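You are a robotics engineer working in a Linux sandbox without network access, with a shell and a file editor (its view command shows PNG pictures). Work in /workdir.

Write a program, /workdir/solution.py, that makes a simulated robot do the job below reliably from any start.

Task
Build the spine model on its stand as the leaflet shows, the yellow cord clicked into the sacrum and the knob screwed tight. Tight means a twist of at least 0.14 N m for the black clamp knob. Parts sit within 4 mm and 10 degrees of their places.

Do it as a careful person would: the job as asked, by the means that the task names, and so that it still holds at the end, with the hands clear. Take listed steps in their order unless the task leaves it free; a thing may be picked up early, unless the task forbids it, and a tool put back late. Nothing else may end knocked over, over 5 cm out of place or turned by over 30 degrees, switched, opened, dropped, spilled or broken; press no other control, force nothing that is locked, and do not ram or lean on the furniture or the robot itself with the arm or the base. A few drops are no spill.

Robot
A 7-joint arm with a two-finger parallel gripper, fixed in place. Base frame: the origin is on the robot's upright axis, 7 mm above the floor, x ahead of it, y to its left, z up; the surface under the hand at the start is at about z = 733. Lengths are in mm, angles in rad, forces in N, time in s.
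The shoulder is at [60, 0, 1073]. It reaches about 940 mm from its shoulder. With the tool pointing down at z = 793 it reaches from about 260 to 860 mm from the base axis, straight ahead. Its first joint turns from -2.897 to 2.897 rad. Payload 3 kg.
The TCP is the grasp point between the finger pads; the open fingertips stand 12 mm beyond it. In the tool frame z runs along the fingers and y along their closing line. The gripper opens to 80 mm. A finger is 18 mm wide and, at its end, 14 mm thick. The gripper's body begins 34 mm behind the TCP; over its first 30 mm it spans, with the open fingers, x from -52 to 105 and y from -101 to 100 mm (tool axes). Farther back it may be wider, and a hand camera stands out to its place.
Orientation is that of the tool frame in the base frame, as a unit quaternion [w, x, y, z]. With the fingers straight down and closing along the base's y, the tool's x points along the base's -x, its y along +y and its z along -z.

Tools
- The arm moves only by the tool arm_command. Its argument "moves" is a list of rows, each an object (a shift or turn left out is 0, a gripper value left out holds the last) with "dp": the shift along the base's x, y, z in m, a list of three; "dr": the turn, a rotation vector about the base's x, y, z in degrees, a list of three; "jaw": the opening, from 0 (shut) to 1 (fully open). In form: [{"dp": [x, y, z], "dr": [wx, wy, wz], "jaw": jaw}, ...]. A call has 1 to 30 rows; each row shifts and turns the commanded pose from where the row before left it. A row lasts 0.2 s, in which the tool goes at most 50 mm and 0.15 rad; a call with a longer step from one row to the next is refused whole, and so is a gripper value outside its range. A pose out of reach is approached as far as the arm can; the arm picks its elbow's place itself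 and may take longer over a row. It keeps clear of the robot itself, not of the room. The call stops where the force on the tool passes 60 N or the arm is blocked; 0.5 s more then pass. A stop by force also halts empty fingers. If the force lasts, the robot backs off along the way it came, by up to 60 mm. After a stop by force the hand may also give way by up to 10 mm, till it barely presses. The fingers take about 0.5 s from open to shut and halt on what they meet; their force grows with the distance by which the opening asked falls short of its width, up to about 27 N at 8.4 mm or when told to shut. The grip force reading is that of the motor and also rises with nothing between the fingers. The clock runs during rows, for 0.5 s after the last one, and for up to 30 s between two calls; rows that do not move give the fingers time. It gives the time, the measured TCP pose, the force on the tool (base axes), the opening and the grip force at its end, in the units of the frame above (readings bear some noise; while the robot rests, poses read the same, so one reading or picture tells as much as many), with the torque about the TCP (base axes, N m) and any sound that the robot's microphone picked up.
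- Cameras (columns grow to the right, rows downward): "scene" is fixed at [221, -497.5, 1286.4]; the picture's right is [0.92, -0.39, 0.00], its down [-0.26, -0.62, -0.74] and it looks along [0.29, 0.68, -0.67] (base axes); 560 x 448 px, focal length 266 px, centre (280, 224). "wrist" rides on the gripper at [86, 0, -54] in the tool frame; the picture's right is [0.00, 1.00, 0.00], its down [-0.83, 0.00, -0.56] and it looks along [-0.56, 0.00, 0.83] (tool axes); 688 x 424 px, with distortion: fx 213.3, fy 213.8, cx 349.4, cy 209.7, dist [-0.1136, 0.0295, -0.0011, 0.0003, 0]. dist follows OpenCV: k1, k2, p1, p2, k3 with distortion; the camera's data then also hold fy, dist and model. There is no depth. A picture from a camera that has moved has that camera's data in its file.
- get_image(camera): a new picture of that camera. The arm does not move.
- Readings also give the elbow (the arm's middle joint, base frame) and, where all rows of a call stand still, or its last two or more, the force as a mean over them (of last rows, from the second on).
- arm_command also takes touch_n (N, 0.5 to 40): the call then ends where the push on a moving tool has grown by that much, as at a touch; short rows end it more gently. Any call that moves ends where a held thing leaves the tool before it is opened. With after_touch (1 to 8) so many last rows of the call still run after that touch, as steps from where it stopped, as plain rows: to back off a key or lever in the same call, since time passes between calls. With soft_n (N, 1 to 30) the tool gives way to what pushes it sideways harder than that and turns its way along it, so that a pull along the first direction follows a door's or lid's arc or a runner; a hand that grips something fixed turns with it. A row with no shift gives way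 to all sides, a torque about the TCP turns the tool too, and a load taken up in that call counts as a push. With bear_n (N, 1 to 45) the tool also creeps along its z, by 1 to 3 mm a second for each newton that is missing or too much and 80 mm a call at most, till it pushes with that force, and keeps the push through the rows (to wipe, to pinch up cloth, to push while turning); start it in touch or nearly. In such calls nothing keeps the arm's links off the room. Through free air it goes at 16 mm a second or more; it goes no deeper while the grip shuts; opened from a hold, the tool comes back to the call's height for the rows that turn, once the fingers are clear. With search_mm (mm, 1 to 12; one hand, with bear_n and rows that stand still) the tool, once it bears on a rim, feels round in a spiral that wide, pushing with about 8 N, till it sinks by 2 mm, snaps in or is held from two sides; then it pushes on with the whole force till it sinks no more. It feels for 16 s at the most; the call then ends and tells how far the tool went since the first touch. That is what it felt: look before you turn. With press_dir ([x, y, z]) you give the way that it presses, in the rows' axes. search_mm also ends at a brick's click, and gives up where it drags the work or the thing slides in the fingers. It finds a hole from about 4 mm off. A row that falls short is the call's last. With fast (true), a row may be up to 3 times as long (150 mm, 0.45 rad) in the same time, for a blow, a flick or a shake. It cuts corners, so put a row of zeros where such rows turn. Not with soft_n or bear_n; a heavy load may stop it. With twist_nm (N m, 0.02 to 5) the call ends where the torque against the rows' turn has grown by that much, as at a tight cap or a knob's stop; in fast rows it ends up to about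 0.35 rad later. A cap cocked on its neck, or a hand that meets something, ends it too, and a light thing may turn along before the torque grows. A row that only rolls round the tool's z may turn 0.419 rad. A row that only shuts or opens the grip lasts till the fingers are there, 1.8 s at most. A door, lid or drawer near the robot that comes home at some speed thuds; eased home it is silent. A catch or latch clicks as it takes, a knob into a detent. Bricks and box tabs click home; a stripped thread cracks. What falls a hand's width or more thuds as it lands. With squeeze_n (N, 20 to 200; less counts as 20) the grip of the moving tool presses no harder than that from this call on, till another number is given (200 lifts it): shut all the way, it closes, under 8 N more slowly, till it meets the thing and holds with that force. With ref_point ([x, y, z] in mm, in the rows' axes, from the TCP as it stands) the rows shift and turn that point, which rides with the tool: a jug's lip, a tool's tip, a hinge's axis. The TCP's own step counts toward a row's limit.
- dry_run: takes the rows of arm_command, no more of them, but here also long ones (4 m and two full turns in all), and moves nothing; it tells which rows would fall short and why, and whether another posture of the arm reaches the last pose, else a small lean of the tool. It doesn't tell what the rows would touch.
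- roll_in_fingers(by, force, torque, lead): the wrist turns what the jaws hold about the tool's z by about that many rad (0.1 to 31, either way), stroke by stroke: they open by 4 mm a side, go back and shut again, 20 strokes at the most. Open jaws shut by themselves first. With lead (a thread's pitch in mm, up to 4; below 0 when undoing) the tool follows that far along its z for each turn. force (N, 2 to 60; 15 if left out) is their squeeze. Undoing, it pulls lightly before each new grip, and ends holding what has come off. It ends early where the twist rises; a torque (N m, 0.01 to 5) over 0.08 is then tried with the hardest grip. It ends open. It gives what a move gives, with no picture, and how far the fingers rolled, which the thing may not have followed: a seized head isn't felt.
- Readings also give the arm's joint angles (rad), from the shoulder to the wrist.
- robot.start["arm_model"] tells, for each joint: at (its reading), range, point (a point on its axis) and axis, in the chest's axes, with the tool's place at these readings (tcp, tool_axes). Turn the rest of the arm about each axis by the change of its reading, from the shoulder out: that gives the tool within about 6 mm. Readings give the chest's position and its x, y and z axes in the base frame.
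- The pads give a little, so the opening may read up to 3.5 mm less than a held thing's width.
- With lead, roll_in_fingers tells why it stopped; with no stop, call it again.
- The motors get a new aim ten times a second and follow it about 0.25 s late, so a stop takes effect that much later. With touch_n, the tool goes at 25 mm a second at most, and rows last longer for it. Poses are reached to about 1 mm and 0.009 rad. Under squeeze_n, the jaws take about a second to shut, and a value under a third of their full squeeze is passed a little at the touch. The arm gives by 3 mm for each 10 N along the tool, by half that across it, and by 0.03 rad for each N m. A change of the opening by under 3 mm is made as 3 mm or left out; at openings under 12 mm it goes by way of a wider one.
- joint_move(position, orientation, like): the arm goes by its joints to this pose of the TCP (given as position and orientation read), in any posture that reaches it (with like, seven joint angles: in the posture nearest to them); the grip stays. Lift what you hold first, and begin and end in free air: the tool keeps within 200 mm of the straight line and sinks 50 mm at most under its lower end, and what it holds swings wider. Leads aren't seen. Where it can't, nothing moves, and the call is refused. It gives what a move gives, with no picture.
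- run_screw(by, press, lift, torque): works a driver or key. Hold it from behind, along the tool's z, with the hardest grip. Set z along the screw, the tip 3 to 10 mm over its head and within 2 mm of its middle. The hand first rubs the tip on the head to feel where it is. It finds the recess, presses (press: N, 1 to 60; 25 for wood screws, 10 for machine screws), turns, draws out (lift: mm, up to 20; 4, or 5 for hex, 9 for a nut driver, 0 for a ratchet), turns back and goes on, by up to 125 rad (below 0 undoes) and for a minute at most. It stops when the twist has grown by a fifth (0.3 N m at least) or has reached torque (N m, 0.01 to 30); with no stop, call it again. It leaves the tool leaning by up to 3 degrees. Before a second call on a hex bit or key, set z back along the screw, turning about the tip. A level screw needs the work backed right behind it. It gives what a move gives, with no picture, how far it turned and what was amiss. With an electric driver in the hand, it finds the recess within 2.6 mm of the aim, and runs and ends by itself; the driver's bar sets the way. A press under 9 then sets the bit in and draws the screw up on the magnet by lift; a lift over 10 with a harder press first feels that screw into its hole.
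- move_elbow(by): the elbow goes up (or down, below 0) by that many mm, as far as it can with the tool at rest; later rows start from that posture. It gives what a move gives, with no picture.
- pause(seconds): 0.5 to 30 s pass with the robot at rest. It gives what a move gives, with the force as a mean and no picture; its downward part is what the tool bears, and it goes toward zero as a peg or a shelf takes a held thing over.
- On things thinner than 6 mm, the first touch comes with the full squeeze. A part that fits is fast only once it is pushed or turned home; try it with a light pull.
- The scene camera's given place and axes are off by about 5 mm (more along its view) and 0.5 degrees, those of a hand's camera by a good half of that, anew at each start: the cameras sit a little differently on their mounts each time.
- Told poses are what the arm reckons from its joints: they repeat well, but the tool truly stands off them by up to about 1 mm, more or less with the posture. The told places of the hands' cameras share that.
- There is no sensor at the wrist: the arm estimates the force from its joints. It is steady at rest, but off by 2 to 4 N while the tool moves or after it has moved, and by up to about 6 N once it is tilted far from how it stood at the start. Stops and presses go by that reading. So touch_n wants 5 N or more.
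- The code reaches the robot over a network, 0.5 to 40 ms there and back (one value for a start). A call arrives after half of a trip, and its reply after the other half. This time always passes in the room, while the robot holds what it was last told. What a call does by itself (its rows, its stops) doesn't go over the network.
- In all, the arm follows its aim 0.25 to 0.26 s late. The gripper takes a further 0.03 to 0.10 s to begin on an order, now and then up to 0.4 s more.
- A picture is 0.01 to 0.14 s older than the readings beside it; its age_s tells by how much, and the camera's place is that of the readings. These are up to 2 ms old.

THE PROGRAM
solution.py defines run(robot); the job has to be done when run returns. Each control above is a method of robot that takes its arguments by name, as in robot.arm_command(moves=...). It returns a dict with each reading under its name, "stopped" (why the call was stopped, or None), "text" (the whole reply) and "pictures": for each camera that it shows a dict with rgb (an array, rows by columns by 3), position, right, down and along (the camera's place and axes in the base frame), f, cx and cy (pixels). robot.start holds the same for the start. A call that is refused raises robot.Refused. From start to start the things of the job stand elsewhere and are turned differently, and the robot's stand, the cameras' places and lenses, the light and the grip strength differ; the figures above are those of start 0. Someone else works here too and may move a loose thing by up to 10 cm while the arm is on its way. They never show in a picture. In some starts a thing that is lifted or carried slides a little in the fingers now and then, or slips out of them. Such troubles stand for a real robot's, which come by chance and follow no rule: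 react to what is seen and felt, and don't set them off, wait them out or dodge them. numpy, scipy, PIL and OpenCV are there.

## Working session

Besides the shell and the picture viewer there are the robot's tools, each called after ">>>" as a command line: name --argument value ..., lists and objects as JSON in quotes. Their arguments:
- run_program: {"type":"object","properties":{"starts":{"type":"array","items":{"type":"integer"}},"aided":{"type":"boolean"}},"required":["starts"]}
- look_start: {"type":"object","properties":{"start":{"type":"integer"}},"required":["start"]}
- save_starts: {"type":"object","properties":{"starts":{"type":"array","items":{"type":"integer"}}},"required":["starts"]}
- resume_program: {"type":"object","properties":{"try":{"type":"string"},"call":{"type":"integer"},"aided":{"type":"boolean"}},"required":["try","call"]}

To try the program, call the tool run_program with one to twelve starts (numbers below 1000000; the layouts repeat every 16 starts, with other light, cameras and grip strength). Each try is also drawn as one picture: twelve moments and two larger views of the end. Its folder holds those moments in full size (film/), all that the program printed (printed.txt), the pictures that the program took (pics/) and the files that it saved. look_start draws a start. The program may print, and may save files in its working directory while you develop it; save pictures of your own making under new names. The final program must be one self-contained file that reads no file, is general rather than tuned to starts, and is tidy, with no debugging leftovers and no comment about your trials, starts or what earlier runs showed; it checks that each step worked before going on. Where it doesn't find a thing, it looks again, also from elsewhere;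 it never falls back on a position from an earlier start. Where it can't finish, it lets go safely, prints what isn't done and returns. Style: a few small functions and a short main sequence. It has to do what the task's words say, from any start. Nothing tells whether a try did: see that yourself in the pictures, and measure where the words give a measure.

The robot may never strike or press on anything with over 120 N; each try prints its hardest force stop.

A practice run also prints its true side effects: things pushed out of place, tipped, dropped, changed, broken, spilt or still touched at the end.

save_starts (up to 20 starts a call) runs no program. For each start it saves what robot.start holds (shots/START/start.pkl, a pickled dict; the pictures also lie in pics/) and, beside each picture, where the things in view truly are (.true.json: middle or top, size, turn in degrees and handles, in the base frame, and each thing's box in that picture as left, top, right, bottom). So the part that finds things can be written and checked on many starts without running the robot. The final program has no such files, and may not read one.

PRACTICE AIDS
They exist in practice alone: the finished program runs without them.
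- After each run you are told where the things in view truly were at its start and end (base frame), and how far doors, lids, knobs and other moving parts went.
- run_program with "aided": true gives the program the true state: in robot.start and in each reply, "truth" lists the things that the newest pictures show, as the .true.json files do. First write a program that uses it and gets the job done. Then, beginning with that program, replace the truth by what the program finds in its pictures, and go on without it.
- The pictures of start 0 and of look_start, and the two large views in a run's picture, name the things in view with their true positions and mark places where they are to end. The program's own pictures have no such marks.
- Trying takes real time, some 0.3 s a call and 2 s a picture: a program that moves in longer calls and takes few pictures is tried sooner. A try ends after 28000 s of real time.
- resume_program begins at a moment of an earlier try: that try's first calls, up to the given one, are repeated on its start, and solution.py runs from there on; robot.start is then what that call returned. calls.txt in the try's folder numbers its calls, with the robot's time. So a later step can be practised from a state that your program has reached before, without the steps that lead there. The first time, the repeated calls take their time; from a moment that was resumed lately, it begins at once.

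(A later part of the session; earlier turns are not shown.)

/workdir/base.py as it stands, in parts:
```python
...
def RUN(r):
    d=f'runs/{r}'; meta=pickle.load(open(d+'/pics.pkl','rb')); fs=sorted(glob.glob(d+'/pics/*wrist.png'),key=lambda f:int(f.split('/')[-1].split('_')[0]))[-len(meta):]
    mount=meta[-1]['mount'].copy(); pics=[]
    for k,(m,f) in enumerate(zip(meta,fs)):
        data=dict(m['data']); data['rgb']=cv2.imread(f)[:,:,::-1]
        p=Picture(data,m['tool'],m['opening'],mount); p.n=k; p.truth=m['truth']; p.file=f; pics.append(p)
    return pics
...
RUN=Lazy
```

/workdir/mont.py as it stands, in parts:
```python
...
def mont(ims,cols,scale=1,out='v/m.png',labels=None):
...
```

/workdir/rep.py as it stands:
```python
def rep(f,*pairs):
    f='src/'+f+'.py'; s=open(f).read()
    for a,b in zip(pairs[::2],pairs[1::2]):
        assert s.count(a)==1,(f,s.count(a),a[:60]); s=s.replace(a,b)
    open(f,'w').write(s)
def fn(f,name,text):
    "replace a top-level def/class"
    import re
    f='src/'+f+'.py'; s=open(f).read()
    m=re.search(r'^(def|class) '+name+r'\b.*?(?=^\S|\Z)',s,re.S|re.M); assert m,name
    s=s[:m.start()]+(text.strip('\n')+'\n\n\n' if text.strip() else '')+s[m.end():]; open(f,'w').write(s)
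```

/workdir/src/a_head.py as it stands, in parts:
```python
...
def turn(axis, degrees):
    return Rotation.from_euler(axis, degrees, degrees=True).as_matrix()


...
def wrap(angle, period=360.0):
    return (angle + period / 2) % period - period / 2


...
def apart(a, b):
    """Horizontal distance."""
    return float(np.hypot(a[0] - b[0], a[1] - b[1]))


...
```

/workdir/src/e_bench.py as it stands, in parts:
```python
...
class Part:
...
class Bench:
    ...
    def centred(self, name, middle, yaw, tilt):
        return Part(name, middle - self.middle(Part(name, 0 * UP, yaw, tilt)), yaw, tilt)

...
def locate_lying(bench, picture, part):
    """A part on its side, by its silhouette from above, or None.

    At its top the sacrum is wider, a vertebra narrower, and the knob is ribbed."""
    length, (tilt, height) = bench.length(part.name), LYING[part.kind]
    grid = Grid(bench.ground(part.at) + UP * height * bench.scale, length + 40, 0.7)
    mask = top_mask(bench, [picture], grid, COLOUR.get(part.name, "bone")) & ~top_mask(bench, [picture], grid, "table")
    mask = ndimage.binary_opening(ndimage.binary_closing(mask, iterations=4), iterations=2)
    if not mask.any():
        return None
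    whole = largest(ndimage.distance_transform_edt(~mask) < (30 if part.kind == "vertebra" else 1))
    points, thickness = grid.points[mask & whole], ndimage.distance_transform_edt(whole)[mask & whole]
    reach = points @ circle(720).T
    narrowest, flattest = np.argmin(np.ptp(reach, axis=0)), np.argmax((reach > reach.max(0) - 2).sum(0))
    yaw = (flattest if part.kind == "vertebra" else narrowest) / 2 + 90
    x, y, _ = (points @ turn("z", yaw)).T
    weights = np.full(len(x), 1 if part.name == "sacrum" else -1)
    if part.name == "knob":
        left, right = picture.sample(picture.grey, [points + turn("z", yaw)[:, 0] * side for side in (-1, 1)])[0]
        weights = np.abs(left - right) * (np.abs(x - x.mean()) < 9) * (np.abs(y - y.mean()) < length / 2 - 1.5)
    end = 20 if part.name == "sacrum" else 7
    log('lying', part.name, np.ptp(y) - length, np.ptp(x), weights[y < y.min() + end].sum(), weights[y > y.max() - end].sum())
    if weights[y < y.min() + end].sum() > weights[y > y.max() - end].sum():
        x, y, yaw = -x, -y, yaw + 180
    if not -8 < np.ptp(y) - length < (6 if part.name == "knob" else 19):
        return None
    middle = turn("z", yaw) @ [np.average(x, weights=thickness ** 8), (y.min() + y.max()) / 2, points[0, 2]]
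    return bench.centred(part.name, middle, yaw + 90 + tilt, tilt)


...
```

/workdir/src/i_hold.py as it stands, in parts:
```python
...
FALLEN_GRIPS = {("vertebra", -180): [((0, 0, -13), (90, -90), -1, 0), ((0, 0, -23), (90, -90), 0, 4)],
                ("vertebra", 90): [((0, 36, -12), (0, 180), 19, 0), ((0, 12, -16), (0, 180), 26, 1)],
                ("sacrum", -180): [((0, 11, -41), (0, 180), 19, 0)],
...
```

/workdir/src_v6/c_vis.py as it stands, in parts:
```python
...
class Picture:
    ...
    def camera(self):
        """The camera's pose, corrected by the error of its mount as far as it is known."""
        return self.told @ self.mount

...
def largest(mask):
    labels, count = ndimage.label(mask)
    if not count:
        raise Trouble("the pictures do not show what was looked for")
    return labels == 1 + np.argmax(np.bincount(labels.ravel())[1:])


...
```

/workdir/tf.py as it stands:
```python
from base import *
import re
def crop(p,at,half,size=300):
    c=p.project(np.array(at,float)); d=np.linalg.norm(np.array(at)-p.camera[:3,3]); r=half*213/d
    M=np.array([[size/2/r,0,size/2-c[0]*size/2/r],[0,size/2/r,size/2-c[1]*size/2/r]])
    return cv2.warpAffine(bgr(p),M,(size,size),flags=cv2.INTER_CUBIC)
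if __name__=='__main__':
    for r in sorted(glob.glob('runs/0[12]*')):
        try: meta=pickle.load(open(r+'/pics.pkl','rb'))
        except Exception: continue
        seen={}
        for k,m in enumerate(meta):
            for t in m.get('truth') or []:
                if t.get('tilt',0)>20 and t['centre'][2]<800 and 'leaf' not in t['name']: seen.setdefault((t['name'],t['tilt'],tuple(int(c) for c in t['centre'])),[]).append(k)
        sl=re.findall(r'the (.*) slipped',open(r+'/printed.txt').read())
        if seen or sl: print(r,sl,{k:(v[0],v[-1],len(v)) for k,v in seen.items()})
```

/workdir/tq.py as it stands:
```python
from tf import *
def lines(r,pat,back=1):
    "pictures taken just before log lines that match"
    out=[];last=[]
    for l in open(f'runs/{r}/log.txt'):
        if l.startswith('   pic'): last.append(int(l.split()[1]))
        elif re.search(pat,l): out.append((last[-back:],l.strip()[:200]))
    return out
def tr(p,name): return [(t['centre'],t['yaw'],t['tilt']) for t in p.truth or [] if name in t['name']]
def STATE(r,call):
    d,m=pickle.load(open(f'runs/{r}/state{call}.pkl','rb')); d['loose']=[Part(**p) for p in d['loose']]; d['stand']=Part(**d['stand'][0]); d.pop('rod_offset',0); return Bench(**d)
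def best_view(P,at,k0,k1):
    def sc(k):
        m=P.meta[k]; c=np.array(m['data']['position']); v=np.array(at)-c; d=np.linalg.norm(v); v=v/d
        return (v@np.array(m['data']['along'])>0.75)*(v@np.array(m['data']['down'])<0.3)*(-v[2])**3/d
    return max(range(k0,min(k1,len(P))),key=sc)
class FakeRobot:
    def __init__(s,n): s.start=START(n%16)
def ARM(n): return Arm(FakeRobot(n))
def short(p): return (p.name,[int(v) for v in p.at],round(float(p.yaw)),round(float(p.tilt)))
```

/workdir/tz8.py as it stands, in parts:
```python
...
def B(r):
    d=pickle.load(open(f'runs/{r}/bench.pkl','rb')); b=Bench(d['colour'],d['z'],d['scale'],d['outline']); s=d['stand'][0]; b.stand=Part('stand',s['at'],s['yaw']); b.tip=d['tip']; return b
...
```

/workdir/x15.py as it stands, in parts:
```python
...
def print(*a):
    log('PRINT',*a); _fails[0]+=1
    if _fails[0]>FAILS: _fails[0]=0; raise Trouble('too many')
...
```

```bash
cd /workdir; grep -B3 "^PRINT.*met something" runs/034_start0/log.txt | cut -c1-110 | grep ">" | head -9; cat > t3.py <<'EOF'
from tq import *
r='034_start9'; P=RUN(r); last=None; ims=[]
for k,m in enumerate(P.meta):
    for t in m['truth'] or []:
        if 'black t' in t['name'] and (t['centre'],t['yaw'],t['tilt'])!=last: last=(t['centre'],t['yaw'],t['tilt']); print(k,last)
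X=lines(r,'^lying (T12|verte)'); K=[x[0][0] for x in X]; print(K)
for k in K[:15]:
    p=P[k]; ims.append(crop(p,[*p.camera[:2,3],750],80,220))
mont(ims,5)
print([ (t['name'][:5],t['size']) for t in RUN('034_start0').meta[1]['truth'] if 'verte' in t['name']])
EOF
python3 t3.py
```

```text
   > 165 262.8 (189) [350.5, 464.2, 802.6] F [-1.3, -0.9, -2.4] Mz -0.04 w 50.8 q [ 0.98  0.47  0.02  2.22 -0.
   > 166 265.1 (190) [351.2, 464.3, 778.2] F [-1.7, -0.5, -1.8] Mz 0.15 w 50.8 q [ 0.98  0.53  0.02  2.2  -0.0
   > 167 266.4 (191) [350.7, 462.7, 831.0] F [-0.1, 0.6, -2.4] Mz -0.03 w 50.8 q [ 0.96  0.4   0.05  2.23 -0.0
   > 391 610.9 (526) [623.9, 383.3, 788.3] F [-0.3, 0.2, 1.2] Mz 0.15 w 65.0 q [ 0.07  1.08  0.78  1.41 -0.88 
   > 392 612.7 (527) [625.0, 384.4, 777.9] F [0.2, -0.1, -1.0] Mz 0.14 w 65.0 q [ 0.07  1.09  0.77  1.4  -0.89
   > 393 613.8 (527) [623.6, 381.9, 818.7] F [-0.2, -0.9, -1.3] Mz -0.08 w 65.0 q [ 0.05  1.02  0.8   1.43 -0.
   > 426 658.4 (564) [624.1, 382.5, 783.5] F [0.3, 0.3, -1.5] Mz 0.04 w 65.0 q [ 0.21  0.88  0.45  1.62 -0.5  
   > 427 659.9 (565) [624.8, 382.5, 777.7] F [-0.8, 1.9, 0.0] Mz -0.02 w 65.0 q [ 0.21  0.89  0.44  1.61 -0.5 
   > 428 661.0 (566) [622.8, 382.7, 813.1] F [-1.0, -1.0, -1.0] Mz -0.01 w 65.0 q [ 0.19  0.81  0.47  1.65 -0.
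0 ([296.0, 454.0, 749.0], 24.0, 0)
73 ([296.0, 454.0, 750.0], 24.0, 1)
74 ([316.0, 462.0, 774.0], 151.0, 92)
75 ([317.0, 460.0, 773.0], 150.0, 90)
76 ([319.0, 459.0, 773.0], 150.0, 90)
79 ([317.0, 456.0, 773.0], 152.0, 90)
80 ([324.0, 468.0, 776.0], 158.0, 45)
81 ([317.0, 536.0, 807.0], 108.0, 90)
82 ([300.0, 586.0, 891.0], 112.0, 90)
83 ([299.0, 586.0, 1120.0], 112.0, 90)
84 ([654.0, -5.0, 1120.0], 3.0, 89)
85 ([618.0, -206.0, 1121.0], -17.0, 89)
86 ([621.0, 198.0, 1120.0], 23.0, 89)
87 ([518.0, 378.0, 1120.0], 43.0, 89)
88 ([362.0, 512.0, 1120.0], 63.0, 89)
89 ([362.0, 513.0, 1120.0], 63.0, 89)
90 ([495.0, -4.0, 1120.0], 3.0, 89)
91 ([467.0, -153.0, 1120.0], -17.0, 89)
92 ([470.0, 145.0, 1120.0], 23.0, 89)
93 ([396.0, 276.0, 1120.0], 42.0, 89)
94 ([282.0, 374.0, 1120.0], 62.0, 89)
95 ([282.0, 374.0, 1121.0], 62.0, 89)
96 ([714.0, -3.0, 1120.0], 3.0, 89)
97 ([673.0, -228.0, 1120.0], -17.0, 90)
98 ([676.0, 222.0, 1121.0], 22.0, 89)
99 ([566.0, 416.0, 1120.0], 43.0, 89)
100 ([392.0, 564.0, 1120.0], 63.0, 89)
101 ([401.0, 710.0, 808.0], -162.0, 90)
102 ([410.0, 621.0, 807.0], -165.0, 89)
103 ([729.0, 355.0, 806.0], 162.0, 89)
104 ([253.0, 721.0, 806.0], -151.0, 89)
105 ([147.0, 714.0, 807.0], -143.0, 89)
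106 ([148.0, 713.0, 1121.0], -143.0, 89)
107 ([575.0, -5.0, 1120.0], 3.0, 89)
108 ([542.0, -180.0, 1120.0], -17.0, 89)
109 ([545.0, 170.0, 1120.0], 23.0, 89)
110 ([457.0, 327.0, 1120.0], 43.0, 89)
111 ([321.0, 444.0, 1120.0], 63.0, 89)
113 ([654.0, -7.0, 1120.0], 2.0, 89)
114 ([617.0, -208.0, 1119.0], -18.0, 89)
115 ([621.0, 198.0, 1119.0], 23.0, 89)
116 ([518.0, 379.0, 1120.0], 43.0, 89)
117 ([361.0, 513.0, 1119.0], 62.0, 89)
118 ([361.0, 512.0, 1120.0], 62.0, 89)
119 ([495.0, -5.0, 1120.0], 3.0, 89)
120 ([467.0, -153.0, 1120.0], -17.0, 89)
121 ([470.0, 144.0, 1120.0], 23.0, 89)
122 ([396.0, 275.0, 1120.0], 42.0, 89)
123 ([281.0, 373.0, 1120.0], 63.0, 89)
124 ([728.0, 354.0, 806.0], 162.0, 89)
125 ([359.0, 660.0, 807.0], -160.0, 89)
126 ([404.0, 621.0, 890.0], -165.0, 89)
127 ([252.0, 722.0, 807.0], -151.0, 89)
128 ([147.0, 715.0, 807.0], -143.0, 89)
129 ([148.0, 715.0, 1120.0], -143.0, 89)
130 ([715.0, -5.0, 1120.0], 2.0, 88)
131 ([674.0, -229.0, 1121.0], -18.0, 88)
132 ([676.0, 221.0, 1120.0], 22.0, 88)
133 ([564.0, 419.0, 1120.0], 43.0, 88)
134 ([391.0, 565.0, 1120.0], 63.0, 88)
135 ([391.0, 565.0, 1120.0], 62.0, 88)
136 ([575.0, -4.0, 1119.0], 2.0, 88)
137 ([542.0, -180.0, 1119.0], -18.0, 88)
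138 ([545.0, 174.0, 1120.0], 22.0, 88)
139 ([457.0, 327.0, 1120.0], 42.0, 88)
140 ([321.0, 443.0, 1120.0], 62.0, 88)
141 ([321.0, 444.0, 1119.0], 62.0, 88)
142 ([655.0, -6.0, 1119.0], 2.0, 88)
143 ([617.0, -208.0, 1119.0], -18.0, 88)
144 ([620.0, 200.0, 1120.0], 22.0, 88)
145 ([519.0, 379.0, 1119.0], 42.0, 88)
146 ([361.0, 513.0, 1120.0], 62.0, 88)
147 ([422.0, 661.0, 807.0], 149.0, 88)
148 ([732.0, 352.0, 806.0], 161.0, 88)
149 ([250.0, 722.0, 807.0], -152.0, 88)
150 ([147.0, 713.0, 806.0], -144.0, 88)
151 ([395.0, 302.0, 1049.0], -137.0, 87)
152 ([404.0, 353.0, 1047.0], 133.0, 87)
153 ([455.0, 344.0, 1049.0], 42.0, 87)
154 ([447.0, 291.0, 1048.0], -47.0, 88)
155 ([446.0, 291.0, 1118.0], -47.0, 87)
156 ([655.0, -4.0, 1119.0], 1.0, 88)
157 ([617.0, -207.0, 1119.0], -19.0, 87)
158 ([619.0, 201.0, 1119.0], 21.0, 87)
159 ([519.0, 379.0, 1119.0], 41.0, 88)
160 ([361.0, 513.0, 1119.0], 61.0, 87)
162 ([494.0, -4.0, 1119.0], 1.0, 87)
163 ([467.0, -152.0, 1119.0], -19.0, 87)
164 ([470.0, 144.0, 1119.0], 21.0, 87)
165 ([396.0, 277.0, 1119.0], 41.0, 87)
166 ([281.0, 374.0, 1119.0], 61.0, 87)
168 ([715.0, -3.0, 1119.0], 1.0, 87)
169 ([674.0, -227.0, 1120.0], -19.0, 87)
170 ([677.0, 220.0, 1119.0], 21.0, 87)
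171 ([564.0, 418.0, 1119.0], 41.0, 87)
172 ([390.0, 565.0, 1119.0], 61.0, 87)
173 ([391.0, 719.0, 807.0], -162.0, 87)
174 ([340.0, 701.0, 890.0], -159.0, 87)
175 ([347.0, 766.0, 850.0], 156.0, 87)
176 ([388.0, 310.0, 1049.0], -131.0, 92)
177 ([414.0, 359.0, 1050.0], 139.0, 91)
178 ([463.0, 334.0, 1049.0], 49.0, 91)
179 ([437.0, 286.0, 1050.0], -41.0, 91)
180 ([437.0, 285.0, 1119.0], -40.0, 91)
181 ([654.0, -15.0, 1120.0], 8.0, 93)
182 ([613.0, -216.0, 1120.0], -12.0, 93)
183 ([624.0, 189.0, 1120.0], 28.0, 93)
184 ([525.0, 370.0, 1120.0], 48.0, 93)
185 ([370.0, 506.0, 1121.0], 68.0, 93)
186 ([370.0, 507.0, 1120.0], 67.0, 93)
187 ([494.0, -16.0, 1120.0], 8.0, 93)
188 ([462.0, -163.0, 1121.0], -12.0, 93)
189 ([473.0, 135.0, 1120.0], 28.0, 93)
190 ([402.0, 267.0, 1120.0], 48.0, 93)
191 ([289.0, 368.0, 1120.0], 68.0, 93)
192 ([290.0, 368.0, 1120.0], 68.0, 93)
193 ([714.0, -14.0, 1120.0], 8.0, 93)
194 ([669.0, -237.0, 1120.0], -12.0, 93)
195 ([679.0, 212.0, 1121.0], 28.0, 93)
196 ([571.0, 408.0, 1120.0], 47.0, 92)
197 ([399.0, 559.0, 1120.0], 68.0, 92)
198 ([400.0, 559.0, 1120.0], 67.0, 92)
199 ([654.0, -14.0, 1120.0], 7.0, 92)
200 ([613.0, -217.0, 1120.0], -13.0, 93)
201 ([623.0, 191.0, 1120.0], 27.0, 92)
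202 ([525.0, 370.0, 1121.0], 47.0, 92)
203 ([370.0, 506.0, 1120.0], 67.0, 92)
205 ([494.0, -15.0, 1120.0], 7.0, 92)
206 ([462.0, -163.0, 1120.0], -13.0, 92)
207 ([473.0, 135.0, 1121.0], 27.0, 92)
208 ([403.0, 267.0, 1121.0], 47.0, 92)
209 ([290.0, 368.0, 1120.0], 67.0, 92)
210 ([290.0, 368.0, 1121.0], 67.0, 92)
211 ([714.0, -14.0, 1120.0], 7.0, 92)
212 ([669.0, -237.0, 1121.0], -13.0, 92)
213 ([680.0, 208.0, 1120.0], 27.0, 92)
214 ([571.0, 408.0, 1121.0], 47.0, 92)
215 ([400.0, 558.0, 1120.0], 67.0, 92)
216 ([428.0, 672.0, 807.0], 154.0, 93)
217 ([734.0, 363.0, 807.0], 166.0, 93)
218 ([248.0, 731.0, 808.0], -147.0, 93)
219 ([143.0, 722.0, 808.0], -139.0, 92)
220 ([143.0, 722.0, 1121.0], -139.0, 92)
221 ([574.0, -15.0, 1120.0], 7.0, 92)
222 ([538.0, -190.0, 1120.0], -13.0, 91)
223 ([549.0, 161.0, 1120.0], 26.0, 91)
224 ([463.0, 318.0, 1120.0], 47.0, 91)
225 ([331.0, 437.0, 1120.0], 67.0, 91)
226 ([330.0, 438.0, 1120.0], 67.0, 91)
227 ([654.0, -14.0, 1120.0], 6.0, 91)
228 ([613.0, -217.0, 1119.0], -14.0, 91)
229 ([623.0, 191.0, 1120.0], 27.0, 91)
230 ([525.0, 370.0, 1120.0], 46.0, 91)
231 ([370.0, 507.0, 1120.0], 67.0, 91)
232 ([370.0, 506.0, 1120.0], 66.0, 91)
233 ([495.0, -16.0, 1120.0], 6.0, 91)
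234 ([462.0, -163.0, 1120.0], -14.0, 91)
235 ([474.0, 135.0, 1120.0], 27.0, 91)
236 ([402.0, 267.0, 1120.0], 46.0, 91)
237 ([290.0, 368.0, 1120.0], 67.0, 91)
238 ([429.0, 670.0, 807.0], 153.0, 92)
239 ([486.0, 679.0, 806.0], 151.0, 92)
240 ([623.0, 599.0, 807.0], -175.0, 91)
241 ([828.0, -25.0, 806.0], 136.0, 92)
242 ([797.0, 21.0, 890.0], 139.0, 92)
243 ([-93.0, 679.0, 808.0], -120.0, 91)
244 ([-134.0, 629.0, 890.0], -116.0, 92)
245 ([734.0, 364.0, 808.0], 166.0, 91)
246 ([247.0, 732.0, 808.0], -147.0, 91)
247 ([142.0, 723.0, 807.0], -139.0, 91)
248 ([142.0, 724.0, 1120.0], -140.0, 91)
249 ([714.0, -15.0, 1120.0], 6.0, 91)
250 ([670.0, -236.0, 1120.0], -14.0, 90)
251 ([680.0, 212.0, 1120.0], 26.0, 91)
252 ([571.0, 409.0, 1119.0], 46.0, 90)
253 ([400.0, 559.0, 1119.0], 66.0, 90)
254 ([400.0, 559.0, 1120.0], 66.0, 90)
255 ([575.0, -14.0, 1120.0], 6.0, 90)
256 ([538.0, -190.0, 1120.0], -14.0, 90)
257 ([548.0, 164.0, 1120.0], 26.0, 90)
258 ([463.0, 318.0, 1120.0], 46.0, 90)
259 ([330.0, 437.0, 1120.0], 66.0, 90)
261 ([655.0, -17.0, 1119.0], 5.0, 90)
262 ([614.0, -218.0, 1120.0], -14.0, 90)
263 ([623.0, 189.0, 1120.0], 26.0, 90)
264 ([525.0, 370.0, 1120.0], 46.0, 90)
265 ([369.0, 507.0, 1119.0], 66.0, 90)
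266 ([434.0, 709.0, 808.0], -161.0, 90)
267 ([-89.0, 679.0, 806.0], -122.0, 91)
268 ([-131.0, 625.0, 890.0], -117.0, 90)
269 ([407.0, 631.0, 808.0], -163.0, 90)
270 ([733.0, 363.0, 808.0], 164.0, 90)
271 ([248.0, 730.0, 807.0], -148.0, 90)
272 ([142.0, 723.0, 807.0], -141.0, 90)
273 ([390.0, 310.0, 1049.0], -134.0, 88)
274 ([412.0, 359.0, 1048.0], 136.0, 89)
275 ([463.0, 336.0, 1049.0], 46.0, 88)
276 ([439.0, 285.0, 1049.0], -44.0, 88)
277 ([438.0, 285.0, 1118.0], -44.0, 88)
278 ([654.0, -14.0, 1120.0], 5.0, 89)
279 ([613.0, -217.0, 1119.0], -16.0, 89)
280 ([623.0, 189.0, 1119.0], 24.0, 89)
281 ([524.0, 370.0, 1120.0], 44.0, 89)
282 ([370.0, 506.0, 1120.0], 64.0, 89)
283 ([369.0, 507.0, 1119.0], 64.0, 89)
284 ([494.0, -15.0, 1119.0], 4.0, 89)
285 ([463.0, -162.0, 1119.0], -16.0, 89)
286 ([473.0, 135.0, 1119.0], 24.0, 89)
287 ([402.0, 268.0, 1119.0], 44.0, 89)
288 ([290.0, 369.0, 1119.0], 64.0, 89)
290 ([715.0, -15.0, 1120.0], 4.0, 89)
291 ([670.0, -239.0, 1119.0], -16.0, 89)
292 ([680.0, 210.0, 1119.0], 24.0, 89)
293 ([570.0, 410.0, 1120.0], 44.0, 89)
294 ([399.0, 559.0, 1119.0], 64.0, 89)
295 ([436.0, 709.0, 806.0], -163.0, 89)
296 ([436.0, 709.0, 1120.0], -163.0, 89)
297 ([655.0, -15.0, 1120.0], 3.0, 89)
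298 ([615.0, -216.0, 1119.0], -17.0, 88)
299 ([623.0, 192.0, 1120.0], 23.0, 88)
300 ([524.0, 373.0, 1119.0], 43.0, 88)
301 ([370.0, 507.0, 1119.0], 63.0, 88)
302 ([369.0, 508.0, 1119.0], 63.0, 88)
303 ([494.0, -14.0, 1119.0], 3.0, 89)
304 ([463.0, -162.0, 1119.0], -17.0, 88)
305 ([473.0, 135.0, 1120.0], 23.0, 88)
306 ([402.0, 269.0, 1119.0], 43.0, 88)
307 ([289.0, 369.0, 1119.0], 63.0, 88)
308 ([289.0, 369.0, 1120.0], 63.0, 88)
309 ([715.0, -16.0, 1119.0], 3.0, 88)
310 ([670.0, -238.0, 1119.0], -17.0, 88)
311 ([680.0, 211.0, 1119.0], 23.0, 88)
312 ([570.0, 410.0, 1119.0], 43.0, 88)
313 ([399.0, 560.0, 1119.0], 63.0, 88)
314 ([951.0, -57.0, 790.0], 150.0, 70)
315 ([919.0, -76.0, 749.0], -162.0, 0)
328 ([740.0, -81.0, 750.0], -162.0, 0)
329 ([740.0, -81.0, 749.0], -162.0, 0)
331 ([739.0, -82.0, 749.0], -162.0, 0)
332 ([413.0, 342.0, 1071.0], 33.0, 0)
333 ([413.0, 341.0, 863.0], 35.0, 0)
343 ([412.0, 342.0, 863.0], 36.0, 0)
355 ([412.0, 341.0, 863.0], 36.0, 0)
360 ([411.0, 341.0, 863.0], 36.0, 0)
[76, 77, 81, 82, 101, 125, 173, 174, 239, 240, 241, 242, 243, 244, 266, 267, 268, 295, 314]
[('red t', [84.0, 80.0, 31.0]), ('orang', [81.0, 80.0, 31.0]), ('green', [88.0, 79.0, 31.0]), ('blue ', [79.0, 79.0, 31.0]), ('purpl', [73.0, 79.0, 31.0]), ('black', [60.0, 78.0, 31.0])]
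```

View /workdir/v/m.png

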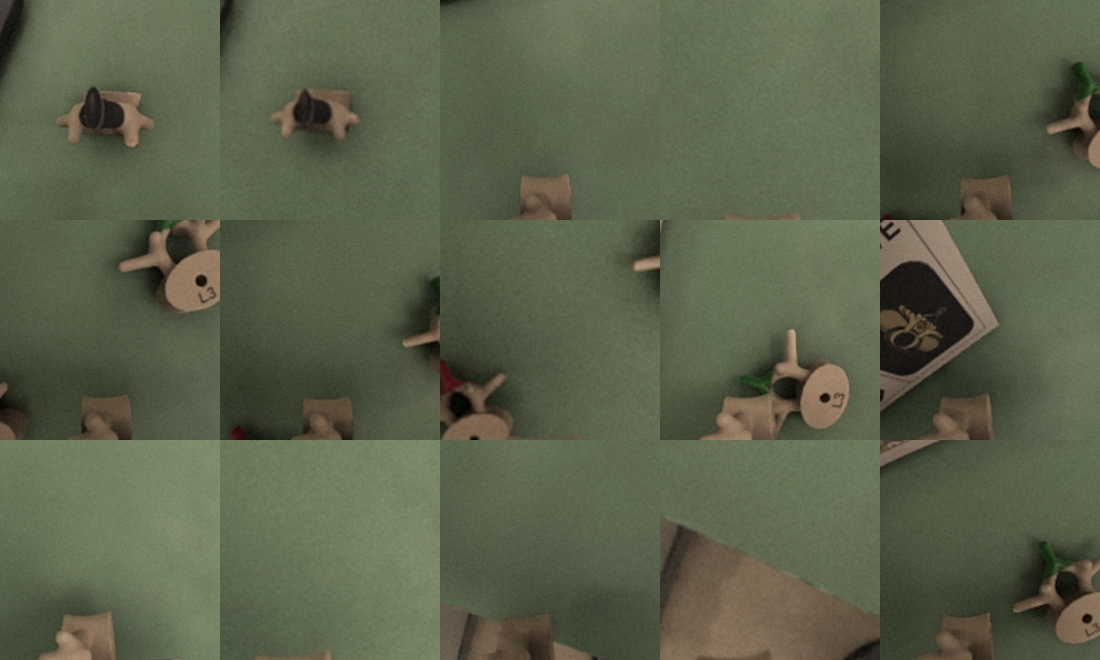

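```bash
cd /workdir && python3 - <<'EOF'
from rep import *
rep('e_bench','''    middle = turn("z", yaw) @ [np.average(x, weights=thickness ** 8), (y.min() + y.max()) / 2, points[0, 2]]
    return bench.centred(part.name, middle, yaw + 90 + tilt, tilt)
''','''    middle = [np.average(x, weights=thickness ** 8), (y.min() + y.max()) / 2, points[0, 2]]
    if part.kind == "vertebra" and np.diff(np.sort(x[np.abs(y - middle[1]) < 2.5])).max(initial=0) > 8:
        middle = [(x.min() + x.max()) / 2, middle[1], middle[2] + 25]  # its coloured tip is up: take it by that
    return bench.centred(part.name, turn("z", yaw) @ middle, yaw + 90 + tilt, tilt)
''','''    whole = largest(ndimage.distance_transform_edt(~mask) < (30 if part.kind == "vertebra" else 1))
    points, thickness = grid.points[mask & whole], ndimage.distance_transform_edt(whole)[mask & whole]
''','''    mask &= largest(ndimage.distance_transform_edt(~mask) < (30 if part.kind == "vertebra" else 1))
    points, thickness = grid.points[mask], ndimage.distance_transform_edt(mask)[mask]
''')
rep('i_hold','[((0, 36, -12), (0, 180), 19, 0), ((0, 12, -16), (0, 180), 26, 1)]','[((0, 12, -14), (0, 180), 23, 0)]')
EOF
cat > t3.py <<'EOF'
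from tz8 import *
for r,n in (('030_start94',5),('033_start9',3),('034_start0',9),('034_start9',5)):
    P=RUN(r); b=B(r)
    for ks,l in lines(r,'^lying (L1|T12|vert)')[:n]:
        p=P[ks[0]]; T=min((t for t in p.truth if 'vert' in t['name']),key=lambda t:apart(t['centre'],p.camera[:3,3]))
        f=locate_lying(b,p,Part('vertebra',p.camera[:3,3])); print(r,int(p.camera[2,3]-b.z),int(T['centre'][2]-b.z),T['tilt'],f and ((b.middle(f)-[*T['centre'][:2],b.z]).round(),round(wrap(f.yaw-T['yaw']))))
EOF
python3 t3.py
```

```text
030_start94 155 38 90 (array([ 4.,  3., 43.]), -1)
030_start94 155 29 90 (array([-24.,  -8.,  18.]), -2)
030_start94 156 29 90 (array([-20., -14.,  18.]), -1)
030_start94 155 29 90 (array([-14., -19.,  18.]), -174)
030_start94 156 29 90 (array([ -7., -22.,  18.]), 2)
033_start9 155 37 90 (array([-2., -2., 43.]), 2)
033_start9 156 28 90 (array([-14., -16.,  18.]), 174)
033_start9 156 12 176 None
034_start0 241 37 90 (array([ 2., -0., 43.]), 0)
034_start0 241 37 90 (array([ 1., -0., 43.]), 0)
034_start0 157 37 90 (array([ 2.,  2., 43.]), -2)
034_start0 242 37 90 (array([ 1., -1., 43.]), -8)
034_start0 158 13 0 None
034_start0 158 36 90 (array([-1., -0., 43.]), -4)
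034_start0 158 36 90 (array([-3.,  4., 43.]), 0)
034_start0 158 36 90 (array([-1., -1., 43.]), 2)
034_start0 157 36 90 (array([-2., -1., 43.]), 11)
034_start9 240 37 90 (array([ 0., -1., 43.]), -5)
034_start9 239 37 90 (array([ 4.,  1., 43.]), -11)
034_start9 156 14 0 None
034_start9 157 38 90 (array([ 1.,  1., 43.]), 0)
034_start9 239 38 90 (array([ 2., -1., 43.]), 0)
```

```bash
cd /workdir && cat mk.sh && wc -l src/*.py main.py dbg.py && cat main.py && cat src/j_fit.py
```

```text
#!/bin/bash
# mk.sh ["settings" experiment.py]
cd /workdir; (cat src/*.py main.py dbg.py; echo "import os; $1"; [ -n "$2" ] && cat $2; cat x12.py) > solution.py; python3 -c "import ast;ast.parse(open('solution.py').read())"
   103 src/a_head.py
   104 src/b_kin.py
   258 src/c_vis.py
    71 src/d_arm.py
   455 src/e_bench.py
   141 src/f_plan.py
   134 src/g_survey.py
   126 src/h_find.py
   312 src/i_hold.py
   334 src/j_fit.py
    12 main.py
    32 dbg.py
  2082 total
def run(robot):
    arm, done = Arm(robot), []
    try:
        bench = prepare(arm)
        done = bench.built
        for name in ORDER:
            do_step(arm, bench, name)
            done.append(name)
        rise(arm, bench)
        print("The spine model is built.")
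    except (Trouble, robot.Refused) as trouble:
        print(f"Stopped: {trouble}. Not done: {', '.join(ORDER[len(done):]) or 'raising the hand'}.")
# ---------------------------------------------------------------- building

STROKE = 270        # the wrist's turn with one grip on the knob
FREE_STROKES = 5    # that the knob surely makes before it seats
# Mean twists (N m) over so many rough readings that show the knob to be past 0.14 N m.
TIGHT = ((3, 0.28), (12, 0.17))


def feed(arm, bench, hold, level, step=2.0, push=10, slack=3.0):
    """Lower the hand to a level; where the held part catches, try a little to each side in turn."""
    goal = shifted(arm.pose, UP * (level - arm.pose[2, 3]))
    mouth = hold.in_tool(UP * -bench.length(hold.part.name))
    axis, twists = place(goal, mouth), (0,) if hold.part.kind in TURNS else (3, -3, 0)
    for offset, twist in zip([*circle(6) * 0.9, *circle(12) * 1.9, *circle(15) * 3, 0], cycle(twists)):
        arm.shift(UP * (goal[2, 3] - arm.pose[2, 3]), step, touch_n=push)
        short = arm.pose[2, 3] - goal[2, 3]
        log('feed', hold.part.name, round(short, 1), arm.reply['force'], bool(arm.reply['stopped']))
        check_grip(arm, hold)
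        if short < slack:
            return
        arm.shift(UP * 3)
        arm.settle(upright(axis + offset + UP * (short + 3), twist) @ shifted(goal, -axis), mouth, rounds=2)
    raise Trouble(f"the {hold.part.name} did not go on")


def lean_to(arm, lean):
    """Lean the hand while the rod keeps the part upright, so that it turns between the pads."""
    angle = lean - lean_of(arm.pose)
    count = 1 + int(abs(angle) / 3)
    arm.send([{"dr": (arm.pose[:3, 1] * angle / count).tolist()}] * count,
             ref_point=(arm.pose[:3, 2] * PAD).tolist())


def thread(arm, bench, hold):
    """Put a part over the rod and guide it down to its seat."""
    seat, top = hold.to_goal.poses[0], hold.to_goal.poses[-4]
    feed(arm, bench, hold, top[2, 3])
    if seat is not top:
        if lean_of(top) > lean_of(seat) + 1:
            lean_to(arm, GUIDE_LEAN - 3)
            lean_to(arm, GUIDE_LEAN)    # coming back frees the part, which has cocked on the rod
        steps, ok = arm.chain.follow(arm.joints[None], np.array([hold.to_goal.poses[4::-1]]))
        log('model', ok, steps[0, -1], arm.chain.clearance(steps[0], bench.posts(), []).min())
        feed(arm, bench, hold, seat[2, 3], 5, 16, 5)
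        log('real ', ok, arm.joints, 'gap', round(place(arm.pose, UP * PAD)[2] - place(hold.grip, UP * PAD)[2] - bench.height(hold.part.name) - bench.stack_top(), 1))
    let_go(arm, hold)


def clicked(arm):
    return "snap" in arm.sounds or "click" in arm.sounds


def push_home(arm):
    """Push the held cord down till it is heard to click."""
    lowest = arm.pose[2, 3] - 26
    while not clicked(arm):
        if arm.reply["force"][2] > 50 or arm.pose[2, 3] < lowest:
            raise Trouble("the cord did not click in")
        arm.shift(UP * -3, 1)


def plug_cord(arm, bench, hold):
    level, arm.sounds = hold.to_goal.poses[0][2, 3], ""
    feed(arm, bench, hold, arm.pose[2, 3] - 15, 1.5, 8, 5)
    arm.shift(UP * (level + 4 - arm.pose[2, 3]), 2, touch_n=15)
    if hold.part.tilt:  # off the table it could only be taken by the very fingertips
        arm.jaws(hold.opening(4))
        arm.shift(unit(arm.pose[:3, 2] * [1, 1, 0]) * 7, 2)
        arm.jaws(0)
    push_home(arm)
    let_go(arm, hold)


def stand_turned_by(arm, bench):
    """Note the stand's yaw; returns how far it has turned clockwise since the last look."""
    before, (plate, share) = bench.stand.yaw, plate_seen(bench, [arm.picture()], -2)
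    bench.stand.yaw = plate[3] if share > 0.3 else before
    return before - bench.stand.yaw


def tighten(arm, bench, twists):
    """Turn the knob on by a stroke in small steps; tells whether it came tight.

    Then the twist stays over the idle one, stops the hand, or turns the stand though that is held down."""
    lowest = arm.pose[2, 3] - 3.5
    for _ in range(STROKE // 10):
        idle, stopped = np.median(twists), not arm.roll(10, 2.6, twist_nm=0.35)
        twists.append(idle + 0.4 if stand_turned_by(arm, bench) > 6 or stopped else arm.reply["moment"][2])
        log('tighten', int(stopped), round(twists[-1] - idle, 2), round(bench.stand.yaw, 1), round(arm.pose[2, 3] - lowest, 1), arm.reply['force'], knob_truth())
        if any(np.mean(twists[-count:]) > idle + twist for count, twist in TIGHT):
            return True
        if arm.pose[2, 3] < lowest:  # the fingers are sliding down the knob
            break
        if stopped:  # which has also ended the push
            arm.shift(UP * -7, 2.6)
    return False


def screw_down(arm, bench):
    """Run the knob down its thread stroke by stroke, bearing on it to keep the stand in place."""
    width, twists = 2 * OVAL["knob"][0] * bench.scale, []
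    for stroke in range(18):
        arm.shift(UP * (bench.seat("knob").at[2] + 12 - arm.pose[2, 3]))
        arm.roll(np.degrees(arm.chain.low[6] + 0.35 - arm.joints[6]))
        arm.settle(hand_pose(bench.seat("knob").at, bearing(arm.pose[:3, 1]) - 90))
        arm.jaws(0)
        if arm.opening < width - 6:
            raise Trouble("the knob is not on the rod")
        rest = arm.reply
        arm.shift(UP * -10, 2.6)
        twists += [rest["moment"][2], arm.reply["moment"][2]]
        if stroke < FREE_STROKES:
            arm.roll(STROKE)
        log('stroke', stroke, arm.reply['moment'][2], round(arm.pose[2, 3] - bench.seat("knob").at[2], 1), arm.reply['force'], arm.picture() and knob_truth())
        tight = stroke >= FREE_STROKES and tighten(arm, bench, twists)
        arm.shift(UP * np.clip((arm.reply["force"][2] - rest["force"][2]) / 2.6, 0, 10), 2.6)
        arm.jaws(width + 12)
        if tight:
            return
    raise Trouble("the knob did not come tight")


def screw_knob(arm, bench, hold):
    feed(arm, bench, hold, hold.to_goal.poses[0][2, 3], 1.5, 8, 5.5)
    let_go(arm, hold)
    screw_down(arm, bench)


def draw_back(arm, hold):
    """Take the hand off the stand the way it came, with the part if that is still held."""
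    top, above = hold.to_goal.poses[-4], hold.to_goal.poses[-2]
    if not arm.load:
        arm.jaws(hold.opening(6))
    if abs(lean_of(arm.pose) - lean_of(top)) > 4:
        arm.shift(UP * (leaned(top, lean_of(arm.pose) - lean_of(top))[2, 3] - arm.pose[2, 3]), 5 if arm.load else 25)
        lean_to(arm, lean_of(top))
    arm.shift(UP * (above[2, 3] - arm.pose[2, 3]), 5 if arm.load else 20)


def put_on(arm, bench, hold):
    """Bring the held part to the stand and fit it."""
    name = hold.part.name
    travel(arm, bench, hold.to_goal)
    check_grip(arm, hold)
    if abs(lean_of(arm.pose)) < 30:  # else the camera looks past the plate
        plate, share = plate_seen(bench, [arm.picture()])
        if share < 0.25 or apart(plate, bench.tip) > 15:
            raise Trouble("the stand has been moved")
    try:
        arm.settle(shifted(entry_pose(bench, name) @ hold.grip, UP * 5), hold.in_tool(UP * -bench.length(name)))
        {"cord": plug_cord, "knob": screw_knob}.get(name, thread)(arm, bench, hold)
        log('seated', name); arm.picture()
    finally:
        draw_back(arm, hold)


def fit(arm, bench, name):
    """Put a part on the stand; one that lies badly for that is first laid better."""
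    for _ in range(6):
        hold = plan_next(arm, bench, find(arm, bench, name))
        try:
            pick_up(arm, bench, hold)
            if not hold.goal:
                return put_on(arm, bench, hold)
            put_down(arm, bench, hold)
            bench.tried = []
        finally:
            if arm.load:
                put_back(arm, bench, hold)
    raise Trouble(f"the {name} does not come to lie well")


# ---------------------------------------------------------------- checking and correcting

def way_down(arm, bench, grasps, opening):
    """The way straight down along the rod to the first of these grasps that is in reach, or None."""
    for grasp in grasps:
        heights = np.linspace(0, bench.tip[2] + 60 - grasp[2, 3], 6)
        way = way_to(arm.chain, bench, [shifted(grasp, UP * up) for up in heights], bench.posts(), opening)
        if way:
            return way
    return None


@contextmanager
def reaching_down(arm, bench, way, opening):
    """Feel down a way with open fingers; when the work there is done, open them and rise again."""
    if not way:
        raise Trouble("the hand does not get at the stand")
    arm.jaws(opening)
    travel(arm, bench, way)
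    arm.settle(way.poses[-2], within=0.8)
    try:
        if not arm.line(way.poses[0], 5, touch_n=12):
            raise Trouble("the hand met something on its way down")
        arm.settle(way.poses[0])
        yield
    finally:
        arm.jaws(opening)
        arm.shift(UP * (way.poses[-2][2, 3] - arm.pose[2, 3]), 20)


def straighten(arm, bench, part, askew):
    """Lift the top disc or vertebra a little and turn it back, as far as the hand gets round the rod."""
    def grasp(yaw, lean):
        return part.pose @ grip_at(UP * (0.8 if part.kind == "disc" else -9), yaw, lean)

    opening = 2 * OVAL[part.name][0] * bench.scale + 16
    for angle in np.clip(askew, [-50, -20], [50, 20]):
        way = way_down(arm, bench, (
            grasp(yaw + angle * share, lean) for share in (0.5, 1, 0)
            for yaw, lean in ((90, 0), (90, GUIDE_LEAN - 8), (90, GUIDE_LEAN), (-90, FLAT_LEAN))
            if way_down(arm, bench, [grasp(yaw + angle * (share - 1), lean)], opening)), opening)
        if way:
            break
    with reaching_down(arm, bench, way, opening):
        arm.jaws(0)
        arm.shift(UP * 3)
        arm.line(upright(bench.tip, -angle) @ shifted(arm.pose, -bench.tip), 3, 0.03)


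def askew_by(bench, pictures, part):
    """How far the top disc or vertebra is turned from its place; a disc stands out only by its tint."""
    for picture in pictures if part.kind == "disc" else ():
        red, green, blue = bench.balanced(picture)
        tint = blue - np.maximum(red, green) if part.name == "grey disc" else red - 1.3 * green
        full = np.percentile(picture.sample(tint, [part.at + circle(24) * 10])[0], 75)
        picture.rgb = np.dstack([np.clip(tint / max(full, 1), 0, 0.8) * 60] * 3)
    model = oval_model(part.name, 8 * (part.kind == "disc"))
    values = best_fit(pictures, model, ([*part.at, part.yaw + yaw, bench.scale] for yaw in range(-90, 90, 5)))
    values, share = fit_outline(pictures, model, values, [0, 1, 3, 4], (2, 1, 1))
    log('askew', part.name, round(values[3] - part.yaw, 1), round(share, 2), values[:2] - part.at[:2])
    return values[3] - part.yaw if share > 0.3 else 0


def find_socket(bench, pictures):
    guess = place(bench.stand.pose, np.array([0, CORD_OFFSET, HEIGHT["sacrum"]]) * bench.scale)
    holes = [find_hole(picture, guess, 4, 5.6 * bench.scale) for picture in pictures]
    log('socket', guess, holes)
    return np.mean([hole for hole in holes if hole is not None] or [guess], 0)


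def inspect(arm, bench, name):
    """Whether a part is seen in its place on the stand; one that sits askew is turned straight."""
    for allowed in (5, 6, 7, 8, 9, 180):
        log('inspect', name)
        views = check_stand(arm, bench)
        part = bench.seat(name)
        pictures = [view.without(bench.model_posts(), part.at[2]) for view in views]
        if not shows(bench, pictures, part):
            return False
        if name == "sacrum":
            bench.socket_offset = place(np.linalg.inv(bench.stand.pose), find_socket(bench, views))
        askew = askew_by(bench, pictures, part) if part.kind in ("disc", "vertebra") else 0
        if abs(askew) < allowed:
            break
        try:
            straighten(arm, bench, part, askew)
        except Trouble as trouble:
            print(f"The {name} was not straightened: {trouble}.")
    if abs(askew) > 10:
        print(f"Not done: the {name} sits {abs(askew):.0f} degrees askew.")
    return True


def fasten(arm, bench, name):
    """Finish with a cord or a knob that has been left in its place but may not be fast."""
    top, azimuth = bench.seat(name).at, bearing(bench.tip - arm.chain.shoulder)
    if name == "knob":
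        grasps = (hand_pose(top + UP * 12, azimuth + yaw) for yaw in (0, 90, -90))
        with reaching_down(arm, bench, way_down(arm, bench, grasps, 42), 42):
            screw_down(arm, bench)
    elif name == "cord" and not clicked(arm):
        grasps = (grip_at(top - UP * 15, bench.stand.yaw + yaw, lean) for lean in LEANS for yaw in (90, -90))
        with reaching_down(arm, bench, way_down(arm, bench, grasps, 60), 60):
            arm.jaws(0)
            push_home(arm)


def can_guide(arm, bench, shift):
    """Whether, with the stand shifted, the hand can guide the lowest bones nearly home."""
    shift = shift + 6 * unit((bench.tip - arm.chain.shoulder) * [1, 1, 0])

    def reaches(name, built):
        then = replace(bench, built=built, loose=[part for part in bench.loose if part.name not in built],
                       stand=replace(bench.stand, at=bench.stand.at + shift), tip=bench.tip + shift)
        point, yaws, *_ = GRIPS[kind_of(name)][0]
        return any(way_to(arm.chain, then, path, then.posts(), 70)
                   for lean, yaw in product(FITTING_LEANS[kind_of(name)], yaws)
                   for path in paths_to_seat(then, name, grip_at(np.multiply(point, bench.scale), yaw, lean))[3:4])

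    return reaches("sacrum", []) and reaches("L5", ORDER[:3])


def draw_stand_in(arm, bench):
    """Slide a stand that is too far off a little nearer, by the foot of its rod."""
    def is_free(shift):
        return all(apart(part.at, place(bench.stand.pose, (x, y, 0)) + shift) > radius + 34
                   for part in bench.loose for x, y, radius, _ in POSTS["stand"])

    inward = bearing(arm.chain.shoulder - bench.tip)
    shifts = [turn("z", inward + aside) @ [by, 0, 0] for by in (20, 35, 47, 65) for aside in (0, 20, -20)]
    shift = next((shift for shift in [0 * UP, *filter(is_free, shifts)] if can_guide(arm, bench, shift)), 0 * UP)
    grasps = [grip_at(bench.stand.at + UP * 60, inward + yaw, GUIDE_LEAN) for yaw in (120, -120, 90, -90, 180)]
    log('DRAW', shift)
    way = shift.any() and way_down(arm, bench, grasps, 40)
    if way:
        with reaching_down(arm, bench, way, 40):
            arm.jaws(0)
            arm.shift(shift, 3)
        bench.stand.at, bench.tip = bench.stand.at + shift, bench.tip + shift
        check_stand(arm, bench)


def do_step(arm, bench, name):
    """Do one step of the leaflet; after any trouble, look at everything again and try anew."""
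    bench.tried = []
    for attempt in range(10):
        save(arm, bench)
        try:
            if attempt and inspect(arm, bench, name):
                return fasten(arm, bench, name)
            if attempt:
                search(arm, bench)
            fit(arm, bench, name)
            if not inspect(arm, bench, name):
                raise Trouble(f"the {name} is not seen in its place")
            return
        except Trouble as trouble:
            print(f"Trying again: {trouble}.")
            log('TROUBLE', trouble)
    raise Trouble(f"the {name} could not be fitted")
```

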